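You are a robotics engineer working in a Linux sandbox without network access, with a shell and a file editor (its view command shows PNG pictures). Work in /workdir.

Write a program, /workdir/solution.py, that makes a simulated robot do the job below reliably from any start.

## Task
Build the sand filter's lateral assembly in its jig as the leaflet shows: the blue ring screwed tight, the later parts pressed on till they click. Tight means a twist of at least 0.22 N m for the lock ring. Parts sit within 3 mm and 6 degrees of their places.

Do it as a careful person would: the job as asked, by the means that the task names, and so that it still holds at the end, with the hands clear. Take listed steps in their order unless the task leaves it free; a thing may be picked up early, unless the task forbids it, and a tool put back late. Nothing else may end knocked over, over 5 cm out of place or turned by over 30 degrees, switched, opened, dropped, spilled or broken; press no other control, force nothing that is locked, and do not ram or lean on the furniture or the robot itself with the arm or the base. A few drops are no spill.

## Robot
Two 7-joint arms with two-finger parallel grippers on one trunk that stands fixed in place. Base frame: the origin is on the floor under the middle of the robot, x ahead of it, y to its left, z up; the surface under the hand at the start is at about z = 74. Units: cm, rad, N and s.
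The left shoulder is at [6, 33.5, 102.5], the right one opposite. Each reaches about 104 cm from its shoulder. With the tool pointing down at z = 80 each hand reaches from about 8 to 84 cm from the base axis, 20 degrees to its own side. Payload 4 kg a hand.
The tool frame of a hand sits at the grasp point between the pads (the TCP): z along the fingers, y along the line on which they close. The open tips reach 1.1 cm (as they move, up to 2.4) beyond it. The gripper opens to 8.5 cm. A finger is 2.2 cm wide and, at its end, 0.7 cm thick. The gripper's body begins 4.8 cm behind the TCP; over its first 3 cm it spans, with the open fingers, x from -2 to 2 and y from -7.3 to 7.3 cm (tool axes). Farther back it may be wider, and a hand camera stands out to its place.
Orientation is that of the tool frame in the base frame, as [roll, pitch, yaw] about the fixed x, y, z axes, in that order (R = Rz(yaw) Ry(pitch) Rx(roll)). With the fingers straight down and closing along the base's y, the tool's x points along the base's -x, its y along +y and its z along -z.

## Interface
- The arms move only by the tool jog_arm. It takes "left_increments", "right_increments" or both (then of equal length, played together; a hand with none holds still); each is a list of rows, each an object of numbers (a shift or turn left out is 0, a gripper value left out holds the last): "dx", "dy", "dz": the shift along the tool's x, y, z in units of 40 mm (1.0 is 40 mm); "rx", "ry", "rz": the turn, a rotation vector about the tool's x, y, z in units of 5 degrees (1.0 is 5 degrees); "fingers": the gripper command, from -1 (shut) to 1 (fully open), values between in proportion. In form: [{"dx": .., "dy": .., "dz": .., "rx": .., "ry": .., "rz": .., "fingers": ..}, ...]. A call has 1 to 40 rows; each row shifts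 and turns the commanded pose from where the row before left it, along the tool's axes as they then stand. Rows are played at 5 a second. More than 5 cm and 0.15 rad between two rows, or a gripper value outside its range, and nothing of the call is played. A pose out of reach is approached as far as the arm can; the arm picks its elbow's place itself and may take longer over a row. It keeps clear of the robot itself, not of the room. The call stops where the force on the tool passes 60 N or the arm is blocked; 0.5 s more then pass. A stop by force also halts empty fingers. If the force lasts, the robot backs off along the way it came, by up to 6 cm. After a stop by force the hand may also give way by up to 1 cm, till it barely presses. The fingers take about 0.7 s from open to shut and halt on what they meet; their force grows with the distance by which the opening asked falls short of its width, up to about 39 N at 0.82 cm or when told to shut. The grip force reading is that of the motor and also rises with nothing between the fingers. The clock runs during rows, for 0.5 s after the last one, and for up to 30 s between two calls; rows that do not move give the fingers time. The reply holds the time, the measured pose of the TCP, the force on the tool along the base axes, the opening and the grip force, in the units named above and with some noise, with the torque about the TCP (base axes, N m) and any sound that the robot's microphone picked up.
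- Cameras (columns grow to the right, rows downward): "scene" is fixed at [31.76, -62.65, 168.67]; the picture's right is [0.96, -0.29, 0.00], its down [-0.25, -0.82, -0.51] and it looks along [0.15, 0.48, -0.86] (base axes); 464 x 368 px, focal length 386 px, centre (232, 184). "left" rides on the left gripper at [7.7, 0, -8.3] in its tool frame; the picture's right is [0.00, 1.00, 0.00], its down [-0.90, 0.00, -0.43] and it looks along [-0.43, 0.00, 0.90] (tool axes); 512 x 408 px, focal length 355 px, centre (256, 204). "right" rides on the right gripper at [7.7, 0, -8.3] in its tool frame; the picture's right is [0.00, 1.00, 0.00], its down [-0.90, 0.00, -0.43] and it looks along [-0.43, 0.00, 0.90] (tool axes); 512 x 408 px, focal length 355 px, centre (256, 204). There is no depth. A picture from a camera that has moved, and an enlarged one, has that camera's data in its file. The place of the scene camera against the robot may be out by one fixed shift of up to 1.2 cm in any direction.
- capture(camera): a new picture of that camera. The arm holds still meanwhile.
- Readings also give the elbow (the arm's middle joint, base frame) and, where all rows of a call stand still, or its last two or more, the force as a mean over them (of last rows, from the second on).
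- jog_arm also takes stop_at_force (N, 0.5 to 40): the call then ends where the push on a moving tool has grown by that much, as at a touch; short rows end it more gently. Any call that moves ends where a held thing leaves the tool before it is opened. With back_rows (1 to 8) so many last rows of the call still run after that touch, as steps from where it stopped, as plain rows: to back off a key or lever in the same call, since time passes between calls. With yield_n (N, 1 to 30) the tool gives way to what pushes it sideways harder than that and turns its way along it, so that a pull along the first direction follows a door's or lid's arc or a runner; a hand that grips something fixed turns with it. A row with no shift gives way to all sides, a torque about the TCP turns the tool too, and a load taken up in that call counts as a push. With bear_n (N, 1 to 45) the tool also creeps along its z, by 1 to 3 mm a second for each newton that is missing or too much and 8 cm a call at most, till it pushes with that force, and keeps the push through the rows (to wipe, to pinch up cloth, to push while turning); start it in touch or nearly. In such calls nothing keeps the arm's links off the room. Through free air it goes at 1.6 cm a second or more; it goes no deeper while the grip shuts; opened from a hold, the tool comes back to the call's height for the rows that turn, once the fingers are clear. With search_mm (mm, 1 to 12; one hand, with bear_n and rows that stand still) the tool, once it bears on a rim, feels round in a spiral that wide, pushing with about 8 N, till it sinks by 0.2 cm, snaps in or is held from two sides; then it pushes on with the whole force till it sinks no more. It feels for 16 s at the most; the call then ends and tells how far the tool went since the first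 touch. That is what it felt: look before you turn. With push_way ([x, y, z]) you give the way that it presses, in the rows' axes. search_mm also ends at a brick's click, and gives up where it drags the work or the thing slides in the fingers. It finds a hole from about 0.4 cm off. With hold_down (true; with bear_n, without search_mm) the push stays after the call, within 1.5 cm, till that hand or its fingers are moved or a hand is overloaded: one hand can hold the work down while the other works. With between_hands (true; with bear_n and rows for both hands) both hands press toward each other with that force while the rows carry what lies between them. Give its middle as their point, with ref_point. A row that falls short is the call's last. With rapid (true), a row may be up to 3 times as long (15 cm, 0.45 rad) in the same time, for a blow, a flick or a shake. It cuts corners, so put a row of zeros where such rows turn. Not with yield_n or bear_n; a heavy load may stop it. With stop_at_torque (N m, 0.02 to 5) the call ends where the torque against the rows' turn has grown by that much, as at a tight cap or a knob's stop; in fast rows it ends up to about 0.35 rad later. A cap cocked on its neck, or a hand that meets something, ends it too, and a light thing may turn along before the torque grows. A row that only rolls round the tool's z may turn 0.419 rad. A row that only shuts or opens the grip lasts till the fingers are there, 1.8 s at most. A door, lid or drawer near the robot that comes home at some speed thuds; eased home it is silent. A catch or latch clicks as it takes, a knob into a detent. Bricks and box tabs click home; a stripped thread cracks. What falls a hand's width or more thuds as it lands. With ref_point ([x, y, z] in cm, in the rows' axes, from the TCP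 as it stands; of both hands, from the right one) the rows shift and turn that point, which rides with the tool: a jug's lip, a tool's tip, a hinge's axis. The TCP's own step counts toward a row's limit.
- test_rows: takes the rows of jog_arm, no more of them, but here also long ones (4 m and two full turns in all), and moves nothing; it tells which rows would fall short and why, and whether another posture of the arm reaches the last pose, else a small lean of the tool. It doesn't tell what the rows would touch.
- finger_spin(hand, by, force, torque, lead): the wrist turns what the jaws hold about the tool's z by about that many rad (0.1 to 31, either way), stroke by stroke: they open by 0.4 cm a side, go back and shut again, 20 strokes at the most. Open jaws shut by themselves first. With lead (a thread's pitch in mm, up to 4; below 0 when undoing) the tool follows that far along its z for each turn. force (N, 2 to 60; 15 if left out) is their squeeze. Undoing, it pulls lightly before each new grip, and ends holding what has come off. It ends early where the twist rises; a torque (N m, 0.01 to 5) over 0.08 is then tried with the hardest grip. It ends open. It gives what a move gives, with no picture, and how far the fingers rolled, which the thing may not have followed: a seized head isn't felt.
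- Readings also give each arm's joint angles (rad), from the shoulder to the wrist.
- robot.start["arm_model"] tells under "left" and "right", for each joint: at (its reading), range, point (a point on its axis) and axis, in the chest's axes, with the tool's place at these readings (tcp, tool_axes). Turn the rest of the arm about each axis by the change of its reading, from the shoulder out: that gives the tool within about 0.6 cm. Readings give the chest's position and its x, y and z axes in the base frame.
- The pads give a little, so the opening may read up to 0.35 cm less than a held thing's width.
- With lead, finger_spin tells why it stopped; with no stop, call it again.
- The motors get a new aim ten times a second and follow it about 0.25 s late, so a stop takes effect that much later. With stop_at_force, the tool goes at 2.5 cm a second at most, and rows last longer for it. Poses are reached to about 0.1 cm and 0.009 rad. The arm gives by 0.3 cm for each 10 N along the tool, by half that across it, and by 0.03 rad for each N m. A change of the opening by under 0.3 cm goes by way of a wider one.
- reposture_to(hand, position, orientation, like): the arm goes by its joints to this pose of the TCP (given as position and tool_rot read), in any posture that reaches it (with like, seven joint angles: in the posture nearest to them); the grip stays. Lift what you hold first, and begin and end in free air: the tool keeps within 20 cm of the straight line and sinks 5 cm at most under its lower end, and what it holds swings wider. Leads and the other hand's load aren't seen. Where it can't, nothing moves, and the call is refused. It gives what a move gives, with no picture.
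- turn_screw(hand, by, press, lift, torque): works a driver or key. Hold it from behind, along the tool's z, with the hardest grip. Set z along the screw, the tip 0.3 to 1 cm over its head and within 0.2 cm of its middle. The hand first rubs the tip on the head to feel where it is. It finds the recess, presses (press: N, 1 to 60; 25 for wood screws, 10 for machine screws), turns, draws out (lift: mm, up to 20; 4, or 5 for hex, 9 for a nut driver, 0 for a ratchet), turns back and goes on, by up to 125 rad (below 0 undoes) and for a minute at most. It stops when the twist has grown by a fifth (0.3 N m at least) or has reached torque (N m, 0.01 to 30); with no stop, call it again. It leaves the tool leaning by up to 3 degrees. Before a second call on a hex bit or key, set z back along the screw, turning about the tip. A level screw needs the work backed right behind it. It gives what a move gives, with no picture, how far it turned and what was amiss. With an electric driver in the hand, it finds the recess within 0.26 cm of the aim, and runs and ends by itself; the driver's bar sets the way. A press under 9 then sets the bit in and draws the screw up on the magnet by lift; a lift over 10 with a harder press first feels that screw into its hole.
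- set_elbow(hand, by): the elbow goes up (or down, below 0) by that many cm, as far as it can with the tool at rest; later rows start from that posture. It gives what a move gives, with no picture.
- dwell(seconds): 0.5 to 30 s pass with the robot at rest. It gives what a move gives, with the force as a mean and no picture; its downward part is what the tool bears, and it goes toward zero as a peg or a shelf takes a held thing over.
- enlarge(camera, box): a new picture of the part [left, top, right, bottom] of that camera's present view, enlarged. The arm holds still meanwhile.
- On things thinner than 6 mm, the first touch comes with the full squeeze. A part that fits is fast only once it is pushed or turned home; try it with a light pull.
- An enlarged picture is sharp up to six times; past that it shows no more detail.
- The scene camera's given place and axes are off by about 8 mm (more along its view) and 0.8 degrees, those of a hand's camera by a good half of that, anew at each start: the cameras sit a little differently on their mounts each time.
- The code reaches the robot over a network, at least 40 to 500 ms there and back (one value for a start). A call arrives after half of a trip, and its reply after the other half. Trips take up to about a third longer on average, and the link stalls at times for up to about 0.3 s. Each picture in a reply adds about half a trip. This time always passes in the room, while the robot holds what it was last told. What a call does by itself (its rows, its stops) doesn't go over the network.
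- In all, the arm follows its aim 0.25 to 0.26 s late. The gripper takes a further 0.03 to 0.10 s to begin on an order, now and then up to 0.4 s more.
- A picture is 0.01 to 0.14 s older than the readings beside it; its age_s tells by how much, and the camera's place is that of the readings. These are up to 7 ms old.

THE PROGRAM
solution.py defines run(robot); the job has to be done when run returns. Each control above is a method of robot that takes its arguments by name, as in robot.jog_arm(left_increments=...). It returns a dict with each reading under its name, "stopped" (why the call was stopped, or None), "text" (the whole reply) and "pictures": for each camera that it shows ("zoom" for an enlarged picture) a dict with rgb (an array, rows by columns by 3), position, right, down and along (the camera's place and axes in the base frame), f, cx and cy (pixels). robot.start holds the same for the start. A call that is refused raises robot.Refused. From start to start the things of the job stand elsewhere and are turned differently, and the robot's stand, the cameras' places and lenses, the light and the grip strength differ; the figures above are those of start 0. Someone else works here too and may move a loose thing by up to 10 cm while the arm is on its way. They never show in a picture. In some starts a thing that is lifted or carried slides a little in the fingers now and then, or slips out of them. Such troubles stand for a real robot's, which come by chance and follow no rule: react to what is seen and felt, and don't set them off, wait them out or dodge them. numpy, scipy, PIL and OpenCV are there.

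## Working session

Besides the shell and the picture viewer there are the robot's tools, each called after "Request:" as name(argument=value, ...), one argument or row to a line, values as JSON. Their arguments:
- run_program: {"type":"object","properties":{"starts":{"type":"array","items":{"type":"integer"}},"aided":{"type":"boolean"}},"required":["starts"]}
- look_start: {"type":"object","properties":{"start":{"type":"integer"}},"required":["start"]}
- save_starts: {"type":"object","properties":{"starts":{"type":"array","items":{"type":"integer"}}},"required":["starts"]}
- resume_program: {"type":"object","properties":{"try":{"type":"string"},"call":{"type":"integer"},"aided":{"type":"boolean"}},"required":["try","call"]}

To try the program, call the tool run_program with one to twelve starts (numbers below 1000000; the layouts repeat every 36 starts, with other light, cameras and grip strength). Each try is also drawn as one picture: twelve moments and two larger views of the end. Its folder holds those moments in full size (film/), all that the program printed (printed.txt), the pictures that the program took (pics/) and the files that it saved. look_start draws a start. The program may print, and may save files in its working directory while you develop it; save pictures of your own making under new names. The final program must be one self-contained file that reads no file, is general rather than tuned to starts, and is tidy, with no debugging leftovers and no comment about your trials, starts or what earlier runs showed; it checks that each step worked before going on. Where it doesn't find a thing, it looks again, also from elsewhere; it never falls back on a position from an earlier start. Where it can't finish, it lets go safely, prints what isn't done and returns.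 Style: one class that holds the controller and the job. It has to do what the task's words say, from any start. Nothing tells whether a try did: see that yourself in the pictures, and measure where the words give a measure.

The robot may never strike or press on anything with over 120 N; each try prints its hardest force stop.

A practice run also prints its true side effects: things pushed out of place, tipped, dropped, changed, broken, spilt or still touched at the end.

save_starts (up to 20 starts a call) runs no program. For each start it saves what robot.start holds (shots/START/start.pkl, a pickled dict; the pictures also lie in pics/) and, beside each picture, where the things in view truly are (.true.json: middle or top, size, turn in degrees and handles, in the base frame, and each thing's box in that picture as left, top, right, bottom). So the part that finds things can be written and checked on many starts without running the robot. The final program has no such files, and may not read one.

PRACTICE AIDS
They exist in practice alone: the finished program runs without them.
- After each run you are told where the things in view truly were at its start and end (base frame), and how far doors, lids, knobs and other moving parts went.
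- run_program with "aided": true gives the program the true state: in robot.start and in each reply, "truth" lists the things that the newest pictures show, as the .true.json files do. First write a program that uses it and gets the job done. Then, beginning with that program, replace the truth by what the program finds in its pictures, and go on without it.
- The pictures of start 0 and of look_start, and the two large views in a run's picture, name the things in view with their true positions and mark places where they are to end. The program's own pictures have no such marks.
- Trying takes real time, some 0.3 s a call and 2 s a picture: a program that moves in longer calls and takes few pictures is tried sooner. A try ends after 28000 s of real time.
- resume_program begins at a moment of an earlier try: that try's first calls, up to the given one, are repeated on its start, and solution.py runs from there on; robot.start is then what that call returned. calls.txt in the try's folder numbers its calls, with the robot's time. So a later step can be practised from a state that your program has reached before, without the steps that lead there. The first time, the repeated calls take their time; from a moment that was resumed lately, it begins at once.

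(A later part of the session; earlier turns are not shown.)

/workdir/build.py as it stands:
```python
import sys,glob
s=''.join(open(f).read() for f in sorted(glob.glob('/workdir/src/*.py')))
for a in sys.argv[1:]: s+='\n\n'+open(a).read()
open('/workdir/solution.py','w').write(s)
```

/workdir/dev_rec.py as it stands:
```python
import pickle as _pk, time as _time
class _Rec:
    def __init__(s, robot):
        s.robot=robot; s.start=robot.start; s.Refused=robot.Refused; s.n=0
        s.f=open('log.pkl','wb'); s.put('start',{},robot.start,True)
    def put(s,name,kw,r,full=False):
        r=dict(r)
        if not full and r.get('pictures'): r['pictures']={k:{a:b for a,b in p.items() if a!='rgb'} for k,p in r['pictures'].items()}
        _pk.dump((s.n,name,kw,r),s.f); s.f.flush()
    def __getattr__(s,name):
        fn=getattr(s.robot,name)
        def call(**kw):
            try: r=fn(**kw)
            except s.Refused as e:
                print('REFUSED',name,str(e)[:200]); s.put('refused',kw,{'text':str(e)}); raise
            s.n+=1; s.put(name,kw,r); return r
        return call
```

View /workdir/v/a.png

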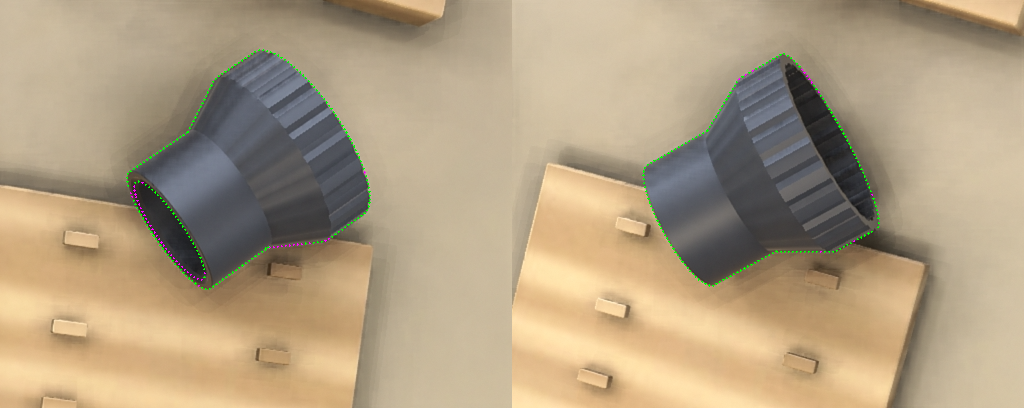

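```bash
cd /workdir && python3 build.py dev_rec.py dev_log.py && wc -l solution.py src/*.py && cat src/a_head.py src/b_models.py
```

```text
  1469 solution.py
   145 src/a_head.py
   136 src/b_models.py
   224 src/c_vision.py
   207 src/d_search.py
    97 src/d_terrain.py
   292 src/e_control.py
   291 src/f_job.py
  2861 total
"""Builds the sand filter's lateral assembly in its jig, in the order of the leaflet.

Each hand camera is first calibrated on the hub, then the table is surveyed. Every part is
measured by fitting its model to the edges in the pictures: where it lies, how it sits in the
fingers and, once let go, whether it sits in its place.
Units are cm, rad and N. A pose is a 4 x 4 matrix; a part's origin is its middle, its z its axis.
"""
from contextlib import suppress
from itertools import product
from types import SimpleNamespace as Record

import cv2
import numpy as np
from scipy.ndimage import map_coordinates
from scipy.optimize import least_squares
from scipy.spatial.transform import Rotation

AHEAD, LEFT, UP = np.eye(3)
FLIP = np.diag([1.0, -1.0, -1.0, 1.0])
SIDE = {'left': 1, 'right': -1}


# ---------------------------------------------------------------- geometry

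def unit(vector):
    return vector / np.linalg.norm(vector, axis=-1, keepdims=True)


def dot(a, b):
    return np.sum(a * b, axis=-1)


def level(azimuth):
    return np.array([np.cos(azimuth), np.sin(azimuth), 0.0])


def bearing(vector):
    return np.arctan2(vector[1], vector[0])


def wrap(angle):
    return (angle + np.pi) % (2 * np.pi) - np.pi


def angle_between(a, b):
    return np.arctan2(np.linalg.norm(np.cross(a, b), axis=-1), dot(a, b))


def turn(vector):
    return Rotation.from_rotvec(vector).as_matrix()


def turn_vector(matrix):
    return Rotation.from_matrix(matrix).as_rotvec()


def swing(a, b):
    """The rotation vector of the shortest turn from direction a to direction b."""
    axis = np.cross(a, b)
    return angle_between(a, b) * (unit(axis) if np.linalg.norm(axis) > 1e-9 else AHEAD)


def pose_of(point=(0, 0, 0), axes=np.eye(3)):
    pose = np.eye(4)
    pose[:3, :3], pose[:3, 3] = axes, point
    return pose


def inverse(pose):
    return pose_of(-pose[:3, 3] @ pose[:3, :3], pose[:3, :3].T)


def shifted(pose, shift):
    return pose_of(pose[:3, 3] + shift, pose[:3, :3])


def backed(pose, distance):
    return shifted(pose, -distance * pose[:3, 2])


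def spun(angle):
    return pose_of(axes=turn(UP * angle))


def level_spin(pose):
    """The spin about a pose's z that brings its x as far up as it goes."""
    return spun(np.arctan2(pose[2, 1], pose[2, 0]) if abs(pose[2, 2]) < 0.9 else 0)


def carry(pose, points):
    return points @ pose[:3, :3].T + pose[:3, 3]


def gap(a, b):
    return np.linalg.norm(a[:3, 3] - b[:3, 3])


def rows_between(a, b):
    """How many rows of jog_arm it takes from one pose to another."""
    return max(gap(a, b) / 4.5, np.linalg.norm(turn_vector(a[:3, :3].T @ b[:3, :3])) / 0.145)


def subdivided(last, poses):
    """The poses that follow last, with more between those that are too far apart for one row."""
    for pose in poses:
        count = max(int(np.ceil(rows_between(last, pose) - 1e-6)), 1)
        twist = turn_vector(last[:3, :3].T @ pose[:3, :3])
        for share in np.arange(1, count + 1) / count:
            yield pose_of(last[:3, 3] + share * (pose - last)[:3, 3], last[:3, :3] @ turn(share * twist))
        last = pose


def thinned(poses):
    """The poses without those that one row can pass over."""
    kept = [poses[0]]
    for pose, following in zip(poses[1:], poses[2:]):
        if rows_between(kept[-1], following) > 1:
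            kept.append(pose)
    return kept + [poses[-1]]


def tool_axes(azimuth, lean):
    """Fingers down with the camera toward azimuth, then turned by the rotation vector lean."""
    return turn(lean) @ np.column_stack([level(azimuth), level(azimuth - np.pi / 2), -UP])


def azimuth_and_lean(pose):
    lean = swing(-UP, pose[:3, 2])
    return bearing(turn(-lean) @ pose[:3, 0]), lean


def circle(height, radius, corners=48, offset=0.0):
    angles = np.arange(corners) * 2 * np.pi / corners
    return np.column_stack([offset + radius * np.cos(angles), radius * np.sin(angles), np.full(corners, height)])


def resample(loop, lengths, spacing):
    """Evenly spaced points on a closed polyline, and the number of the side that each lies on."""
    ends = np.concatenate([[0], np.cumsum(lengths)])
    spots = np.arange(spacing / 2, ends[-1], spacing)
    sides = np.searchsorted(ends, spots) - 1
    share = ((spots - ends[sides]) / lengths[sides])[:, None]
    return loop[sides] * (1 - share) + np.roll(loop, -1, axis=0)[sides] * share, sides


# ---------------------------------------------------------------- the hand

WRIST, UPPER_ARM, FOREARM = 31.0, 42.1, 31.45
FINGER_PLAY = 1.3       # by so much the fingers open wider than the part that they take


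def tip_reach(opening):
    """How far the finger tips stand beyond the TCP."""
    return np.sqrt(5.715 ** 2 - (opening / 2 - 0.5) ** 2) - 3.26


def hand_boxes(opening):
    """The hand as boxes [low, high] in the tool frame: first the fingers, then the rest."""
    half, tip = opening / 2, tip_reach(opening)
    finger = [((-1.1, half, tip - 3.8), (1.1, half + 0.75, tip)),
              ((-1.1, half + 0.7, tip - 4.0), (1.1, half + 1.45, tip - 0.7)),
              ((-1.95, half + 0.2, -6.0), (1.95, half + 3.1, tip - 3.5))]
    boxes = []
    for (x0, y0, z0), (x1, y1, z1) in finger:
        boxes += [((x0, y0, z0), (x1, y1, z1)), ((x0, -y1, z0), (x1, -y0, z1))]
    boxes += [((-2.0, -7.0, -10.0), (2.0, 7.0, -4.8)),          # knuckles
              ((-4.4, -4.4, -36.0), (4.4, 4.4, -7.8)),          # palm and wrist
              ((4.0, -2.3, -13.0), (11.0, 2.3, -7.0)),          # camera
              ((4.0, -4.6, -22.0), (9.5, 4.6, -13.0))]          # the wrist's own camera housing
    return np.array(boxes)


def box_points(boxes, spacing):
    """Points all over the surfaces of the boxes."""
    points = []
    for low, high in boxes:
        axes = [np.linspace(a, b, int(np.ceil((b - a) / spacing)) + 1) for a, b in zip(low, high)]
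        lattice = np.array(list(product(*axes)))
        points.append(lattice[np.any((lattice == low) | (lattice == high), axis=1)])
    return np.vstack(points)


# ---------------------------------------------------------------- the parts

def piece(colour, *profile, corners=48):
    """A convex piece of a part: the hull of the circles (height, radius) about its axis."""
    return Record(colour=colour, profile=np.array(profile),
                  points=np.vstack([circle(height, radius, corners) for height, radius in profile]))


def grip(station, slant, bite, width):
    """The tool's pose on a part, slanted from its upper end, the tips bite cm past its axis at station."""
    axes = turn(LEFT * slant) @ FLIP[:3, :3]
    return pose_of(UP * station + axes[:, 2] * (bite - tip_reach(width)), axes)


def make_grips(points, width, floor, stations, depths):
    """Grips from the upper end down to floor and grips from the side, and what speaks against each."""
    grips = [(grip(floor + 1.1 * abs(np.sin(slant)), slant, 0, width), 4 * slant ** 2)
             for slant in (np.radians(np.arange(-30, 31, 10)) if floor is not None else ())]
    for station, depth, slant in product(stations, depths, np.radians([45, 60, 75, 90, 105, 120, 135])):
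        sine, cosine = np.sin(slant), abs(np.cos(slant))
        pose = grip(station, slant, (depth - 1.1 * cosine) / sine, width)
        drawback = 0.5 / depth + 0.8 * cosine / depth + 0.2 * abs(station - stations[0])
        grips += [(pose, drawback), (pose @ spun(np.pi), drawback)]
    palm = box_points(hand_boxes(width)[4:], 0.8)

    def leaves_room(pose):
        spots = carry(pose, palm)
        return not np.any((np.hypot(*spots[:, :2].T) < width / 2 + 0.4) & (abs(spots[:, 2]) < points[:, 2].max() + 0.4))

    return [np.array(column) for column in zip(*(entry for entry in grips if leaves_room(entry[0])))]


def make_kind(name, pieces, rims, seats, entry, width, floor=None, stations=(), depths=(), clicks=False):
    """A kind of part.

    rims are edges within its outline, seen from where they run anticlockwise; seats are its poses on
    the hub, entry the height over a seat at which it first meets the assembly, width its width between the fingers.
    """
    points = np.vstack([body.points for body in pieces])
    grips, drawbacks = make_grips(points, width, floor, stations, depths)
    return Record(name=name, pieces=pieces, rims=rims, seats=seats, entry=entry, width=width, clicks=clicks,
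                  grips=grips, drawbacks=drawbacks, colour=pieces[0].colour, points=points,
                  half_length=points[:, 2].max(), radius=points[:, 0].max())


def post_top(azimuth):
    """The top face of the hub's post at that corner of the octagon."""
    a, b = level(azimuth - np.pi / 8), level(azimuth + np.pi / 8)
    to_a, to_b = np.cross(UP, a), np.cross(b, UP)
    return np.array([5.5 * a + 1.18 * to_a, 5.953 * level(azimuth), 5.5 * b + 1.18 * to_b,
                     4.7 * b + 1.18 * to_b, 5.087 * level(azimuth), 4.7 * a + 1.18 * to_a]) + 0.3 * UP


SPIGOT = 3.7            # from the hub's axis, along its x
HUB_HEIGHT = 4.5        # of its middle over the table
JIG_RADIUS, JIG_HEIGHT = 15.8, 1.2
THREAD_LENGTH, THREAD_PITCH_MM, TIGHT_TORQUE = 0.9, 3, 0.3
SLOTS = [turn(UP * (k + 0.5) * np.pi / 4) for k in range(8)]
HUB = Record(name='hub', pieces=[],
             rims=[circle(3.25, 2.096), circle(3.25, 1.637), circle(1.28, 0.615, offset=SPIGOT),
                   circle(1.28, 0.432, offset=SPIGOT)] + [post_top(k * np.pi / 4) for k in range(8)])

LATERAL = make_kind(
    'lateral',
    [piece('white', (-3.99, 1.3), (4.69, 1.3), (5.13, 1.18), (5.42, 0.8)),
     piece('white', (-5.23, 0.9), (-3.99, 0.9)), piece('white', (-5.42, 1.25), (-5.23, 1.25))],
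    rims=[], seats=[pose_of(slot @ (9.73, 0, -1.35), slot @ np.column_stack([UP, -LEFT, AHEAD])) for slot in SLOTS],
    entry=3.05, width=2.6, stations=(0, -1.4, 1.2), depths=(0.7, 0.35))
COVER = make_kind(
    'hub cover', [piece('grey', (-0.9, 5.91), (-0.37, 5.91), corners=8), piece('grey', (-0.37, 2.7), (0.9, 2.7))],
    rims=[circle(0.9, 2.7), circle(0.9, 2.18), circle(-0.38, 0.94, offset=SPIGOT), circle(-0.38, 0.725, offset=SPIGOT)],
    seats=[pose_of((0, 0, 1.2))], entry=3.0, width=5.4, floor=-0.2)
RING = make_kind(
    'lock ring', [piece('blue', (-0.8, 2.9), (0.8, 2.9))],
    rims=[circle(0.8, 2.15)], seats=[pose_of((0, 0, 3.8))], entry=0.3, width=5.8, floor=-0.45)
TUBE = make_kind(
    'air bleed tube', [piece('yellow', (-6.25, 0.365), (6.13, 0.365), (6.25, 0.31)),
                       piece('black', (4.87, 0.59), (5.47, 0.59))],
    rims=[], seats=[pose_of((SPIGOT, 0, 4.9))], entry=2.7, width=1.2, floor=3.5, stations=(5.0,), depths=(0.35,),
    clicks=True)
SCREEN = make_kind(
    'bleed screen', [piece('red', (-1.3, 0.8), (1.1, 0.8), (1.3, 0.6))],
    rims=[circle(1.3, 0.6), circle(-1.3, 0.8)[::-1], circle(-1.3, 0.42)[::-1]], seats=[pose_of((SPIGOT, 0, 11.7))], entry=0.75, width=1.6, floor=-0.8,
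    stations=(0.2,), depths=(0.5,), clicks=True)
STANDPIPE = make_kind(
    'standpipe', [piece('white', (-9.5, 1.6), (9.5, 1.6)), piece('blue', (6.7, 1.9), (7.3, 1.9))],
    rims=[circle(9.5, 1.6), circle(9.5, 1.25), circle(-9.5, 1.25)[::-1]], seats=[pose_of((0, 0, 9.2))], entry=3.6, width=3.2, floor=7.5,
    stations=(3.5, 1.0, -1.5), depths=(1.1, 0.6), clicks=True)
CUP = make_kind(
    'diffuser cup', [piece('black', (-0.4, 1.98), (1.14, 2.79), (2.5, 2.79)), piece('black', (-2.5, 1.98), (-0.4, 1.98))],
    rims=[circle(2.5, 2.79), circle(2.5, 2.5), circle(-2.5, 1.65)[::-1]], seats=[pose_of((0, 0, 19.2))], entry=2.0, width=5.6, floor=0.6,
    stations=(1.6,), depths=(1.4,), clicks=True)
SHIELD = make_kind(
    'sand shield', [piece('orange', (-0.84, 2.8), (-0.6, 2.8), (-0.37, 2.53)), piece('orange', (-1.4, 2.26), (-0.84, 2.4)),
                    piece('orange', (-0.37, 0.89), (1.13, 0.89), (1.4, 0.73))],
    rims=[circle(1.4, 0.73)], seats=[pose_of((0, 0, 22.5))], entry=0.6, width=1.8, floor=-0.2, clicks=True)
KINDS = (LATERAL, COVER, RING, TUBE, SCREEN, STANDPIPE, CUP, SHIELD)
```

```bash
cd /workdir && cat src/e_control.py
```

```text
# ---------------------------------------------------------------- the robot at work

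SPINS = np.array([spun(angle) for angle in np.arange(48) * np.pi / 24])
STANDOFF = 4.5          # from a grip to where the hand stands to look at the part
PATIENCE = 8            # setbacks that one step of the leaflet may meet


class Assembler:
    """Moves the arms, keeps what is known about the table and builds the assembly."""

    def __init__(self, robot):
        self.robot, self.reply = robot, robot.start
        self.shoulder, self.aim, self.lens, self.mount, self.tint, self.optics = {}, {}, {}, {}, {}, {}
        for hand in SIDE:
            picture = robot.start['pictures'][hand]
            self.shoulder[hand] = np.add(robot.start['chest position'], robot.start['arm_model'][hand]['point'][1])
            self.aim[hand] = self.tool(hand)
            self.lens[hand] = inverse(self.tool(hand)) @ camera_pose(picture)
            self.optics[hand] = picture
            self.mount[hand] = np.eye(4)
            self.tint[hand] = table_tint([picture['rgb']])
        self.hub, self.hub_seen_by = None, {}
        self.table = 74.0
        self.heights, self.bare = np.full(MAP_SHAPE, self.table + TALLEST, np.float32), None
        self.loose, self.seated, self.held = [], [], None
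        self.parked, self.surveys = set(), 0

    # ------------------------------------------------------------ the arms

    def tool(self, hand):
        axes = Rotation.from_euler('xyz', self.reply[hand + '_tool_rot']).as_matrix()
        return pose_of(self.reply[hand + '_position'], axes)

    def width(self, hand):
        return self.reply[hand + '_gripper_width']

    def posture(self, hand, poses):
        """With the elbow up: the wrist's distance from the shoulder, the forearm's twist, the bend and the roll."""
        camera, side, fingers, point = np.moveaxis(poses[..., :3, :], -1, 0)
        reach = point - WRIST * fingers - self.shoulder[hand]
        distance = np.linalg.norm(reach, axis=-1)
        across = unit(np.cross(UP, reach))
        cosine = np.clip((distance ** 2 + FOREARM ** 2 - UPPER_ARM ** 2) / (2 * distance * FOREARM), -1, 1)[..., None]
        forearm = unit(cosine * reach - np.sqrt(1 - cosine ** 2) * np.cross(reach, across))
        hinge = np.cross(forearm, fingers)
        twist = angle_between(hinge, across)
        sense = np.where(twist < 2.2, 1, -1)
        outward = np.cross(fingers, hinge)
        return (distance, twist, sense * angle_between(forearm, fingers),
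                np.arctan2(sense * dot(outward, side), sense * dot(outward, camera)))

    def strain(self, hand, poses):
        """Nothing in an easy posture, about 1 at the edge of the arm's range and steeply more past it."""
        distance, twist, bend, roll = self.posture(hand, poses)
        excess = np.array([(distance - 66) / 6, (32 - distance) / 6, (twist - 0.9) / 0.9, (bend - 1.55) / 0.35,
                           (0.65 - bend) / 0.4, (abs(roll) - 2.1) / 0.6])
        return np.sum(np.maximum(excess, 0) ** 2 + 60 * np.maximum(excess - 1, 0), axis=0)

    def eased(self, hand, pose):
        """The pose, leaned out or in about the TCP as far as the arm's range demands."""
        leans = np.linspace(-0.9, 0.9, 181)
        poses = np.repeat(pose[None], len(leans), axis=0)
        poses[:, :3, :3] = turn(np.outer(leans, unit(np.cross(pose[:3, 3] - self.shoulder[hand], UP)))) @ pose[:3, :3]
        distance, _, bend, _ = self.posture(hand, poses)
        excess = np.maximum([(distance - 72) / 20, (26 - distance) / 20, bend - 1.88], 0).sum(axis=0)
        return poses[np.argmin(100 * excess + abs(leans))]

    def route(self, hand, start, goal, step=4.0):
        """Poses along a straight line, turning the way round that the wrist's range allows."""
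        (azimuth, lean), (last_azimuth, last_lean) = azimuth_and_lean(start), azimuth_and_lean(goal)
        shift, sweep = goal[:3, 3] - start[:3, 3], wrap(last_azimuth - azimuth)

        def between(share):
            return pose_of(start[:3, 3] + share * shift,
                           tool_axes(azimuth + share * sweep, lean + share * (last_lean - lean)))

        if abs(sweep) + np.linalg.norm(last_lean - lean) + np.hypot(*shift[:2]) / 30 > 0.4:
            rolls = np.unwrap(self.posture(hand, np.array([between(share) for share in np.linspace(0, 1, 16)]))[3])
            roll = -SIDE[hand] * self.reply[hand + '_joint angles'][6]
            roll += wrap(rolls[0] - roll) + rolls[-1] - rolls[0]
            sweep -= 2 * np.pi * round(roll / (2 * np.pi))
        turning = abs(sweep) + np.linalg.norm(last_lean - lean)
        count = int(np.ceil(max(np.linalg.norm(shift) / step, turning / 0.14, 1)))
        return [between(share) for share in np.arange(1, count + 1) / count]

    def play(self, hand, poses, opening=None, **options):
        """Leads the tool through the poses; tells whether it went all the way."""
        while poses:
            poses = list(subdivided(self.aim[hand], poses))
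            rows, last = [], self.aim[hand]
            for pose in poses[:40]:
                step, last = inverse(last) @ pose, pose
                values = np.concatenate([step[:3, 3] / 4, np.degrees(turn_vector(step[:3, :3])) / 5])
                rows.append(dict(zip(('dx', 'dy', 'dz', 'rx', 'ry', 'rz'), values.round(6).tolist())))
            if opening is not None:
                rows[0]['fingers'] = float(min(opening / 4.25 - 1, 1))
            self.reply, poses = self.robot.jog_arm(**{hand + '_increments': rows}, **options), poses[40:]
            error = inverse(last) @ self.tool(hand)
            shift, twist = error[:3, 3], turn_vector(error[:3, :3])
            astray = max(np.linalg.norm(shift) / 0.35, np.linalg.norm(twist) / 0.02)
            share = 1.0 if astray > 1 or self.reply['stopped'] or 'bear_n' in options else 0.3
            self.aim[hand] = last @ pose_of(share * shift, turn(share * twist))
            if self.reply['stopped'] or astray > 4:
                return False
        return True

    def glide(self, hand, goal, step=4.0, **options):
        return self.play(hand, self.route(hand, self.aim[hand], goal, step) + [goal], **options)

    def set_fingers(self, hand, opening):
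        self.play(hand, [self.aim[hand]] * 2, opening)

    def way(self, hand, goal, opening):
        """Poses up, across and down to the goal that clear everything; a held part is kept low where it can be."""
        points = box_points(hand_boxes(max(self.width(hand), opening or 0)), 2.0)
        if self.held:
            part = Record(kind=self.held.kind, pose=self.held.hold)
            points = np.vstack([points, carry(part.pose, part.kind.points[::4]), spine(part)])
        ground = np.maximum(with_parts(self.heights, self.loose + self.seated).wide, self.table + 3) + 2
        start = self.aim[hand]
        across = [start] + self.route(hand, start, pose_of((*goal[:2, 3], start[2, 3]), goal[:3, :3]), 2.0)
        heights = np.full(len(across), -np.inf)
        heights[0], heights[-1] = start[2, 3], goal[2, 3]
        steps = np.arange(len(across))
        sag = abs(steps[:, None] - steps) * (3.0 if self.held else 0.0)
        poses = np.array(across)
        for _ in range(3):
            heights = np.max(np.maximum(heights, poses[:, 2, 3] + sinking(ground, poses, points).max(axis=1)) - sag, axis=1)
            poses = np.array([self.eased(hand, pose_of((*pose[:2, 3], height), pose[:3, :3]))
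                              for pose, height in zip(across, heights)])
        up = self.route(hand, start, pose_of(poses[0, :3, 3], start[:3, :3]), 3.0)
        down = self.route(hand, pose_of(poses[-1, :3, 3], goal[:3, :3]), goal, 3.0)
        return [self.eased(hand, pose) for pose in up] + thinned(poses) + [self.eased(hand, pose) for pose in down]

    def travel(self, hand, goal, opening=None):
        """Brings the tool to the goal over whatever is in between; tells whether it got there."""
        for _ in range(2):
            if self.play(hand, self.way(hand, goal, opening) + [goal] * 2, opening):
                return True
            if self.reply['stopped']:
                break
            self.untangle(hand)
        return False

    def untangle(self, hand):
        """Lifts the tool clear and takes the arm back to the posture that it began with."""
        tool = self.aim[hand]
        lifted = self.route(hand, tool, shifted(tool, UP * max(self.table + 44 - tool[2, 3], 0)))
        self.play(hand, [self.eased(hand, pose) for pose in lifted])
        start = self.robot.start
        if self.tool(hand)[2, 3] > self.table + 38:
            with suppress(self.robot.Refused):
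                self.reply = self.robot.reposture_to(
                    hand=hand, position=[*start[hand + '_position'][:2], self.table + 48],
                    orientation=start[hand + '_tool_rot'], like=start[hand + '_joint angles'])
                self.aim[hand] = self.tool(hand)

    def park(self, hand):
        if hand not in self.parked:
            point = self.shoulder[hand] + np.array([32, 22 * SIDE[hand], 12])
            self.travel(hand, pose_of(point, tool_axes(SIDE[hand] * 0.6, np.zeros(3))))
            self.parked.add(hand)

    def use(self, hand):
        """Gives the hand the whole table to itself."""
        self.park('left' if hand == 'right' else 'right')
        self.parked.discard(hand)

    # ------------------------------------------------------------ looking

    def look(self, hand, point=None, radius=None):
        """A view through the hand's camera; with a point, enlarged to what lies within radius of it."""
        if point is None:
            picture = self.robot.capture(camera=hand)['pictures'][hand]
        else:
            optics = self.optics[hand]
            seen = carry(inverse(self.tool(hand) @ self.lens[hand] @ self.mount[hand]), point)
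            half = np.array([optics['cx'], optics['cy']])
            span = half * np.clip(radius / seen[2] * optics['f'] / half[1], 0.2, 1)
            middle = np.clip(half + optics['f'] * seen[:2] / seen[2], span, 2 * half - span)
            box = np.round(np.concatenate([middle - span, middle + span])).astype(int).tolist()
            picture = self.robot.enlarge(camera=hand, box=box)['pictures']['zoom']
        return make_view(picture, self.mount[hand], self.tint[hand], self.tool(hand), self.width(hand))

    def look_at(self, hand, kind, pose):
        return self.look(hand, pose[:3, 3], max(kind.half_length, kind.radius) + 3)

    def vantage(self, hand, point, distance, roll=0.0, lean=0.0, sway=0.0, aside=0.0):
        """An easy pose from which the camera sees the point, aside cm off the middle of its picture."""
        heading = bearing(point - self.shoulder[hand])
        target = carry(self.lens[hand], np.array([aside, -0.1 * distance, distance]))
        poses = []
        for outward in np.arange(-0.3, 0.8, 0.1):
            axes = tool_axes(heading + roll, outward * level(heading - np.pi / 2) + sway * level(heading))
            pose = pose_of(point - axes @ target, axes)
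            poses.append((self.strain(hand, pose) + 2 * (outward - lean) ** 2, pose))
        return self.eased(hand, min(poses, key=lambda entry: entry[0])[1])

    def nearer_hand(self, point):
        """Readies the hand that is the better placed to look at the point."""
        hand = min(SIDE, key=lambda hand: abs(np.hypot(*(point - self.shoulder[hand])[:2]) - 52)
                   + 12 * (hand in self.parked))
        self.use(hand)
        return hand

    def look_around(self, point, radius=None):
        """Views of a point from two sides, enlarged if a radius is given."""
        hand, views = self.nearer_hand(point), []
        for sway in (-0.3, 0.3):
            self.travel(hand, self.vantage(hand, point, 46, 0, 0.4, sway), 8.5)
            views.append(self.look(hand, point, radius) if radius else self.look(hand))
        return views

    def survey(self):
        """Views of the whole table, each time from somewhat different places."""
        sway, views = (0, 0.2, -0.2)[self.surveys % 3], []
        self.surveys += 1
        for hand in SIDE:
            self.use(hand)
            for x, y, lean in ((45, 43, 0.15), (46, 13, 0.15), (71, 11, 0.45), (70, 40, 0.45)):
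                self.travel(hand, self.vantage(hand, np.array([x, SIDE[hand] * y, self.table]), 54, 0, lean, sway), 8.5)
                views.append(self.look(hand))
                views[-1].hand = hand
        return views

    def calibrate_hand(self, hand, jig, extra):
        """Finds the hub and the true mounting of the hand's camera; tells whether the views agree on them."""
        guess, views = pose_of(jig + UP * (HUB_HEIGHT - JIG_HEIGHT)), []
        self.use(hand)
        for distance, roll, lean, sway, aside in ((37, 0, 0.7, 0, 0), (48, -0.9, 0.1, 0, -10), (38, -1.9, 0.2, 0.4, 0),
                                                  (34, 0, 0, 0, 0), (38, 1.9, 0.2, -0.4, 0), (48, 0.9, 0.1, 0, 10)):
            self.travel(hand, self.vantage(hand, guess[:3, 3], distance + 4 * extra, roll, lean, sway + 0.1 * extra, aside))
            views.append(self.look(hand, guess[:3, 3], 9.5))
        hub, mount, share = calibrate(views, guess)
        if share > LIKELY:
            self.hub_seen_by[hand], self.mount[hand] = hub, mount
        return share > LIKELY

    def inspect(self, part):
        """Measures a part anew in enlarged views from two sides; tells whether it is what it seemed."""
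        kind = part.kind
        views = self.look_around(part.pose[:3, 3], max(kind.half_length, kind.radius) + 3)
        part.pose, score = refine_any_way(kind, part.pose, views)
        return score > LIKELY

    def take_stock(self, views):
        """Brings the list of loose parts up to date with the views."""
        def still_there(part):
            seen = showing(views, part.pose)
            return len(seen) < 2 or refine(part.kind, part.pose, seen)[1] > 0.6 * part.score

        self.loose = [part for part in self.loose if still_there(part)]
        for kind in reversed(KINDS):
            for part in detect(kind, views, self.hub, self.loose + self.seated) if self.missing(kind) else ():
                if self.missing(kind) and distinct(part, self.loose + self.seated):
                    if part.score > CERTAIN or self.inspect(part):
                        self.loose.append(part)

    def missing(self, kind):
        return len(kind.seats) > sum(part.kind is kind for part in self.loose + self.seated)

    def map_all(self, views):
        self.take_stock(views)
        self.heights, self.bare = map_table(views, self.hub, self.loose + self.seated)

    def find_again(self, part):
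        """Looks about the place where a part was last seen, and then everywhere."""
        self.loose = [other for other in self.loose if other is not part]
        count = sum(other.kind is part.kind for other in self.loose)
        self.take_stock(self.look_around(np.append(part.pose[:2, 3], self.table + 3)))
        if sum(other.kind is part.kind for other in self.loose) <= count:
            self.map_all(self.survey())

    def get_bearings(self):
        """Finds the jig, calibrates both cameras on the hub and maps the table."""
        for _ in range(3):
            views = self.survey()
            jig = find_jig(views, self.table)
            if jig is not None:
                break
        else:
            return False
        for hand in reversed(SIDE):
            if not any(self.calibrate_hand(hand, jig, extra) for extra in range(3)):
                return False
        for view in views:
            view.camera = view.camera @ self.mount[view.hand]
        self.hub = self.hub_seen_by['left']
        self.table = self.hub[2, 3] - HUB_HEIGHT
        self.map_all(views)
        return True
```

```bash
cd /workdir && cat src/f_job.py
```

```text
    # ------------------------------------------------------------ planning

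    def effort(self, hand, poses, ground, width):
        """The cost of having the hand at each of the poses, about a part of that width."""
        tilt = angle_between(poses[..., :3, 2], -UP)
        cost = self.strain(hand, poses) + 1.2 * tilt ** 2 + 12 * poses[..., 2, 1] ** 2
        fair = (cost < 25) & (tilt < 1.65) & (abs(poses[..., 2, 1]) < 0.45)
        cost[~fair] += 200
        if fair.any():
            cost[fair] += crowding(ground, poses[fair], width)
        return cost

    def takings(self, hand, part, ground):
        """The tool's poses for each grip and each spin about the part's axis, and their costs."""
        poses = part.pose @ (np.eye(4) if part.kind is COVER else level_spin(part.pose)) @ SPINS @ part.kind.grips[:, None]
        cost = self.effort(hand, poses, ground, part.kind.width) + part.kind.drawbacks[:, None]
        for pose in part.shunned:
            cost += 6 * np.exp(-np.sum((poses - part.pose @ pose) ** 2, axis=(-2, -1)))
        return poses, cost

    def ground_without(self, *parts):
        return with_parts(self.heights, [part for part in self.loose + self.seated
                                         if all(part is not other for other in parts)])

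    def plan(self, part, targets, without=None, hands=SIDE):
        """The cheapest move that brings a part to one of the targets, which are poses on the hub."""
        kind, ground, moves = part.kind, self.ground_without(part, without), []
        others = [other for other in self.loose if other is not part and other is not without]
        for hand in hands:
            takes, take_cost = self.takings(hand, part, ground)
            for target in targets:
                there = Record(kind=kind, pose=self.hub_seen_by[hand] @ target)
                puts = there.pose @ SPINS @ kind.grips[:, None]
                rolling = abs(self.posture(hand, takes)[3][:, :, None] - self.posture(hand, puts)[3][:, None])
                cost = take_cost[:, :, None] + self.effort(hand, puts, ground, kind.width)[:, None] + 0.15 * rolling
                cost += 0.4 * (hand in self.parked) + 0.01 * gap(part.pose, there.pose)
                cost += 30 * any(separation(there, other) < 0.3 for other in others)
                if kind is COVER:
                    cost += 500 * (1 - np.eye(len(SPINS)))
                which, take, put = np.unravel_index(cost.argmin(), cost.shape)
                moves.append(Record(part=part, hand=hand, target=target, cost=cost.min(), put=puts[which, put],
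                                    grip=inverse(part.pose) @ takes[which, take]))
        return min(moves, key=lambda move: move.cost)

    def easiest(self, parts):
        """The part that is best taken first: one with room about it, above all one that lies on the jig."""
        def cost(part):
            ground = self.ground_without(part)
            return min(self.takings(hand, part, ground)[1].min() + 0.6 * (hand in self.parked)
                       for hand in SIDE) - 3 * (gap(part.pose, self.hub) < 19)

        return min(parts, key=cost) if len(parts) > 1 else parts[0]

    def open_seats(self, kind):
        return [seat for seat in kind.seats if all(part.seat is not seat for part in self.seated)]

    def parking(self, part):
        """A few poses on bare table, apart from everything, in which the part can be set down."""
        kind = part.kind
        free = self.bare & (self.ground_without(part).exact < self.table + 0.3)
        room = cv2.distanceTransform(free.astype(np.uint8), cv2.DIST_L2, 5) * CELL
        spots = np.moveaxis(np.indices(MAP_SHAPE), 0, -1) * CELL + MAP_CORNER
        from_hub, from_part = (np.linalg.norm(spots - pose[:2, 3], axis=-1) for pose in (self.hub, part.pose))
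        merit = np.minimum(room, 9) - 0.06 * from_part - 9 * (from_hub < 25) - 9 * (from_hub > WORK_RADIUS - 12)
        merit -= 9 * (from_part < 8) + 0.3 * np.maximum(spots[..., 0] - 72, 0)
        poses = []
        for _ in range(3):
            spot = spots[np.unravel_index(merit.argmax(), MAP_SHAPE)]
            merit[np.linalg.norm(spots - spot, axis=-1) < 4] = -np.inf
            if kind in (LATERAL, TUBE):
                lying = np.column_stack([UP, -LEFT, AHEAD])
                poses += [pose_of((*spot, self.table + kind.radius), turn(UP * k * np.pi / 2) @ lying) for k in range(4)]
            else:
                poses.append(pose_of((*spot, self.table + kind.half_length)))
        return [inverse(self.hub) @ pose for pose in poses]

    # ------------------------------------------------------------ handling

    def observe(self, hand, part):
        """Fits a part anew from where the hand stands; gives how far it has moved, or None if it is gone."""
        before, view = part.pose, self.look_at(hand, part.kind, part.pose)
        tilt = 0.05 if abs(before[2, 2]) < 0.7 else 0.02
        pose, share = track(part.kind, [before], [view], np.array([0.6, 0.6, 0.2, tilt, tilt, 0.15]))
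        if share < LIKELY or likeness(part.kind, pose, [view]) < FAINT:
            return None
        part.pose = pose
        return motion(part.kind, before, pose)

    def take(self, move):
        """Grips a part once it lies still between the fingers, and lifts it."""
        hand, part, kind = move.hand, move.part, move.part.kind
        self.use(hand)
        if not self.travel(hand, backed(part.pose @ move.grip, STANDOFF), kind.width + FINGER_PLAY):
            part.shunned.append(move.grip)
            return False
        for _ in range(4):
            moved = self.observe(hand, part)
            if moved is None:
                self.find_again(part)
            if moved is None or moved > 1.5:
                return False
            if moved < 0.15:
                break
            self.glide(hand, backed(part.pose @ move.grip, STANDOFF))
        goal = part.pose @ move.grip
        self.glide(hand, goal, 0.4, stop_at_force=4)
        if gap(self.tool(hand), goal) < 0.3:
            moved = self.observe(hand, part)
            if moved is not None and moved < 0.6:
                hold = inverse(self.tool(hand)) @ part.pose
                self.set_fingers(hand, 0)
                if abs(self.width(hand) + 0.1 - kind.width) < 0.4:
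                    return self.lift(hand, part, hold)
                self.set_fingers(hand, kind.width + FINGER_PLAY)
        part.shunned.append(move.grip)
        self.glide(hand, backed(self.aim[hand], STANDOFF), 1.0)
        return False

    def lift(self, hand, part, hold):
        part.hold = pose_of(hold[:3, 3] * (1, 0, 1), hold[:3, :3])
        self.loose = [other for other in self.loose if other is not part]
        self.held = part
        self.glide(hand, shifted(self.aim[hand], UP * 3), 0.5)
        return True

    def still_held(self, hand):
        """Tells whether the part is in the fingers; if not, looks for where it has fallen."""
        part = self.held
        if self.width(hand) > 0.45 * part.kind.width:
            return True
        part.pose, self.held = self.tool(hand) @ part.hold, None
        self.find_again(part)
        return False

    def measure_hold(self, hand):
        """Fits the held part in the hand's picture; gives how far it has slid since the last fit."""
        part, tool = self.held, self.tool(hand)
        kind, before = part.kind, part.hold
        view = self.look_at(hand, kind, tool @ before)
        spread = np.array([0.5, 0.1, 0.5, 0.02, 0.15, 0.05 if kind is COVER else 0.02])
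        guesses = [tool @ pose_of(UP * slide, turn(LEFT * swivel)) @ before
                   for slide, swivel in product((0, 1), (0, -0.15, 0.15, -0.4, 0.4))]
        pose, share = track(kind, guesses, [view], spread, tool[:3, :3])
        if share > 2 * FAINT:
            part.hold = inverse(tool) @ pose
        return motion(kind, before, part.hold)

    def lined_up(self, move):
        """The tool's pose, near the planned one, that puts the held part on its target."""
        target, hold = self.hub_seen_by[move.hand] @ move.target, self.held.hold
        if self.held.kind is not COVER:
            axes = (move.put @ hold)[:3, :3]
            target = pose_of(target[:3, 3], turn(swing(axes[:, 2], target[:3, 2])) @ axes)
        return target @ inverse(hold)

    def lower(self, hand, goal, fitting):
        """Lowers the held part until it bears; a part that is to fit is felt in and pressed home."""
        kind = self.held.kind
        self.glide(hand, shifted(goal, -UP * 0.3), 0.25, stop_at_force=3)
        clicked = 'snap' in self.reply['text']
        if fitting and not clicked and (kind.clicks or self.tool(hand)[2, 3] > goal[2, 3] + (0.15 if kind is RING else 0.4)):
            self.play(hand, [self.aim[hand]] * 2, bear_n=20 if kind.clicks else 10, search_mm=4,
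                      push_way=(-goal[2, :3]).tolist())
            clicked = 'snap' in self.reply['text']
        return clicked or not (fitting and kind.clicks) and self.tool(hand)[2, 3] < goal[2, 3] + 0.4

    def put(self, move):
        """Carries the held part to its target and lets go; tells whether it stays there."""
        hand, part, kind = move.hand, self.held, self.held.kind
        fitting = any(move.target is seat for seat in kind.seats)
        rise = UP * (2.5 + kind.entry * fitting)
        if not self.still_held(hand):
            return False
        self.travel(hand, shifted(self.lined_up(move), rise))
        for _ in range(3):
            for _ in range(4):
                if not self.still_held(hand):
                    return False
                slide = self.measure_hold(hand)
                self.glide(hand, shifted(self.lined_up(move), rise), 1.0)
                if slide < 0.12:
                    break
            if self.lower(hand, self.lined_up(move), fitting) or not fitting:
                return self.let_go(hand, move.target, fitting)
            self.glide(hand, shifted(self.aim[hand], rise), 0.5)
        if self.still_held(hand):
            self.put_away(hand)
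        return False

    def put_away(self, hand):
        """Sets the held part down on bare table."""
        part = self.held
        part.pose = self.tool(hand) @ part.hold
        ground, moves = self.ground_without(), []
        for target in self.parking(part):
            puts = self.hub_seen_by[hand] @ target @ SPINS[:1 if part.kind is COVER else None] @ inverse(part.hold)
            cost = self.effort(hand, puts, ground, part.kind.width)
            moves.append(Record(hand=hand, target=target, put=puts[cost.argmin()], cost=cost.min()))
        self.put(min(moves, key=lambda move: move.cost))

    def let_go(self, hand, target, fitting):
        """Opens the fingers, draws back and looks whether the part is at its target."""
        part, self.held = self.held, None
        part.pose, part.shunned = self.tool(hand) @ part.hold, []
        self.set_fingers(hand, part.kind.width + FINGER_PLAY)
        self.glide(hand, backed(self.aim[hand], STANDOFF), 0.8)
        self.loose.append(part)
        there = self.observe(hand, part) is not None
        if fitting and not (there and self.sits(part, target)):
            there = self.inspect(part)
        if not there:
            self.find_again(part)
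        elif fitting and self.sits(part, target):
            part.seat = target
            self.seated.append(self.loose.pop())
            return True
        return there and not fitting

    def sits(self, part, seat):
        pose = self.hub @ seat
        return gap(part.pose, pose) < 0.35 and angle_between(part.pose[:3, 2], pose[:3, 2]) < 0.08

    def tighten(self, ring):
        """Screws the ring down until the twist is reached; tells whether it then sits at the thread's end."""
        ground = self.ground_without(ring)
        upright = RING.grips[RING.drawbacks.argmin()]
        poses = {hand: self.hub_seen_by[hand] @ ring.seat @ SPINS @ upright for hand in SIDE}
        costs = {hand: self.effort(hand, poses[hand], ground, RING.width) + abs(self.posture(hand, poses[hand])[3])
                 + 0.5 * (hand in self.parked) for hand in SIDE}
        hand = min(SIDE, key=lambda hand: costs[hand].min())
        top, end = poses[hand][costs[hand].argmin()], shifted(ring.seat, -UP * THREAD_LENGTH)
        self.use(hand)
        for _ in range(4):
            left = np.clip(ring.pose[2, 3] - (self.hub @ end)[2, 3], 0, THREAD_LENGTH)
            goal = shifted(top, UP * (left - THREAD_LENGTH))
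            self.travel(hand, backed(goal, STANDOFF), RING.width + FINGER_PLAY)
            self.glide(hand, goal, 0.4, stop_at_force=4)
            rolled, tight = 0, False
            while not tight and rolled < 20 * np.pi * left / THREAD_PITCH_MM + 4:
                self.reply = self.robot.finger_spin(hand=hand, by=8, force=20, torque=TIGHT_TORQUE, lead=THREAD_PITCH_MM)
                rolled, tight = rolled + 8, 'rose to the torque' in self.reply['text']
            self.aim[hand] = self.tool(hand)
            ring.pose = shifted(ring.pose, UP * (self.aim[hand][2, 3] - goal[2, 3]))
            self.glide(hand, backed(self.aim[hand], STANDOFF), 0.8, opening=RING.width + FINGER_PLAY)
            if self.inspect(ring) and tight and self.sits(ring, end):
                return True
            self.use(hand)
        return False

    # ------------------------------------------------------------ the job

    def advance(self, kind):
        """Seats one part of that kind or clears the way for it; tells whether that went as planned."""
        parts = [part for part in self.loose if part.kind is kind]
        if not parts:
            self.map_all(self.survey())
            return False
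        part, seats = self.easiest(parts), self.open_seats(kind)
        move = self.plan(part, seats)
        if move.cost > TOUCHING / 2:
            moves = [move, self.plan(part, self.parking(part))]
            moves[1].cost += TOUCHING
            for other in self.loose:
                if other is not part and min(gap(other.pose, part.pose), gap(other.pose, self.hub)) < 22:
                    moves.append(self.plan(other, self.parking(other)))
                    moves[-1].cost += self.plan(part, seats, without=other).cost + 2
            move = min(moves, key=lambda move: move.cost)
        return self.take(move) and self.put(move)

    def build(self):
        """Does the leaflet's steps in their order; gives the kinds of parts that are not in place."""
        if not self.get_bearings():
            return KINDS
        for number, kind in enumerate(KINDS):
            rounds = len(kind.seats) * 2 + PATIENCE
            while self.open_seats(kind) and rounds:
                self.advance(kind)
                rounds -= 1
            if self.open_seats(kind) or kind is RING and not self.tighten(self.seated[-1]):
                return KINDS[number:]
        return ()

    def run(self):
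        undone = self.build()
        for hand in SIDE:
            self.park(hand)
        print('Not done: ' + ', '.join(kind.name for kind in undone) if undone else 'The assembly is complete.')


def run(robot):
    Assembler(robot).run()
```

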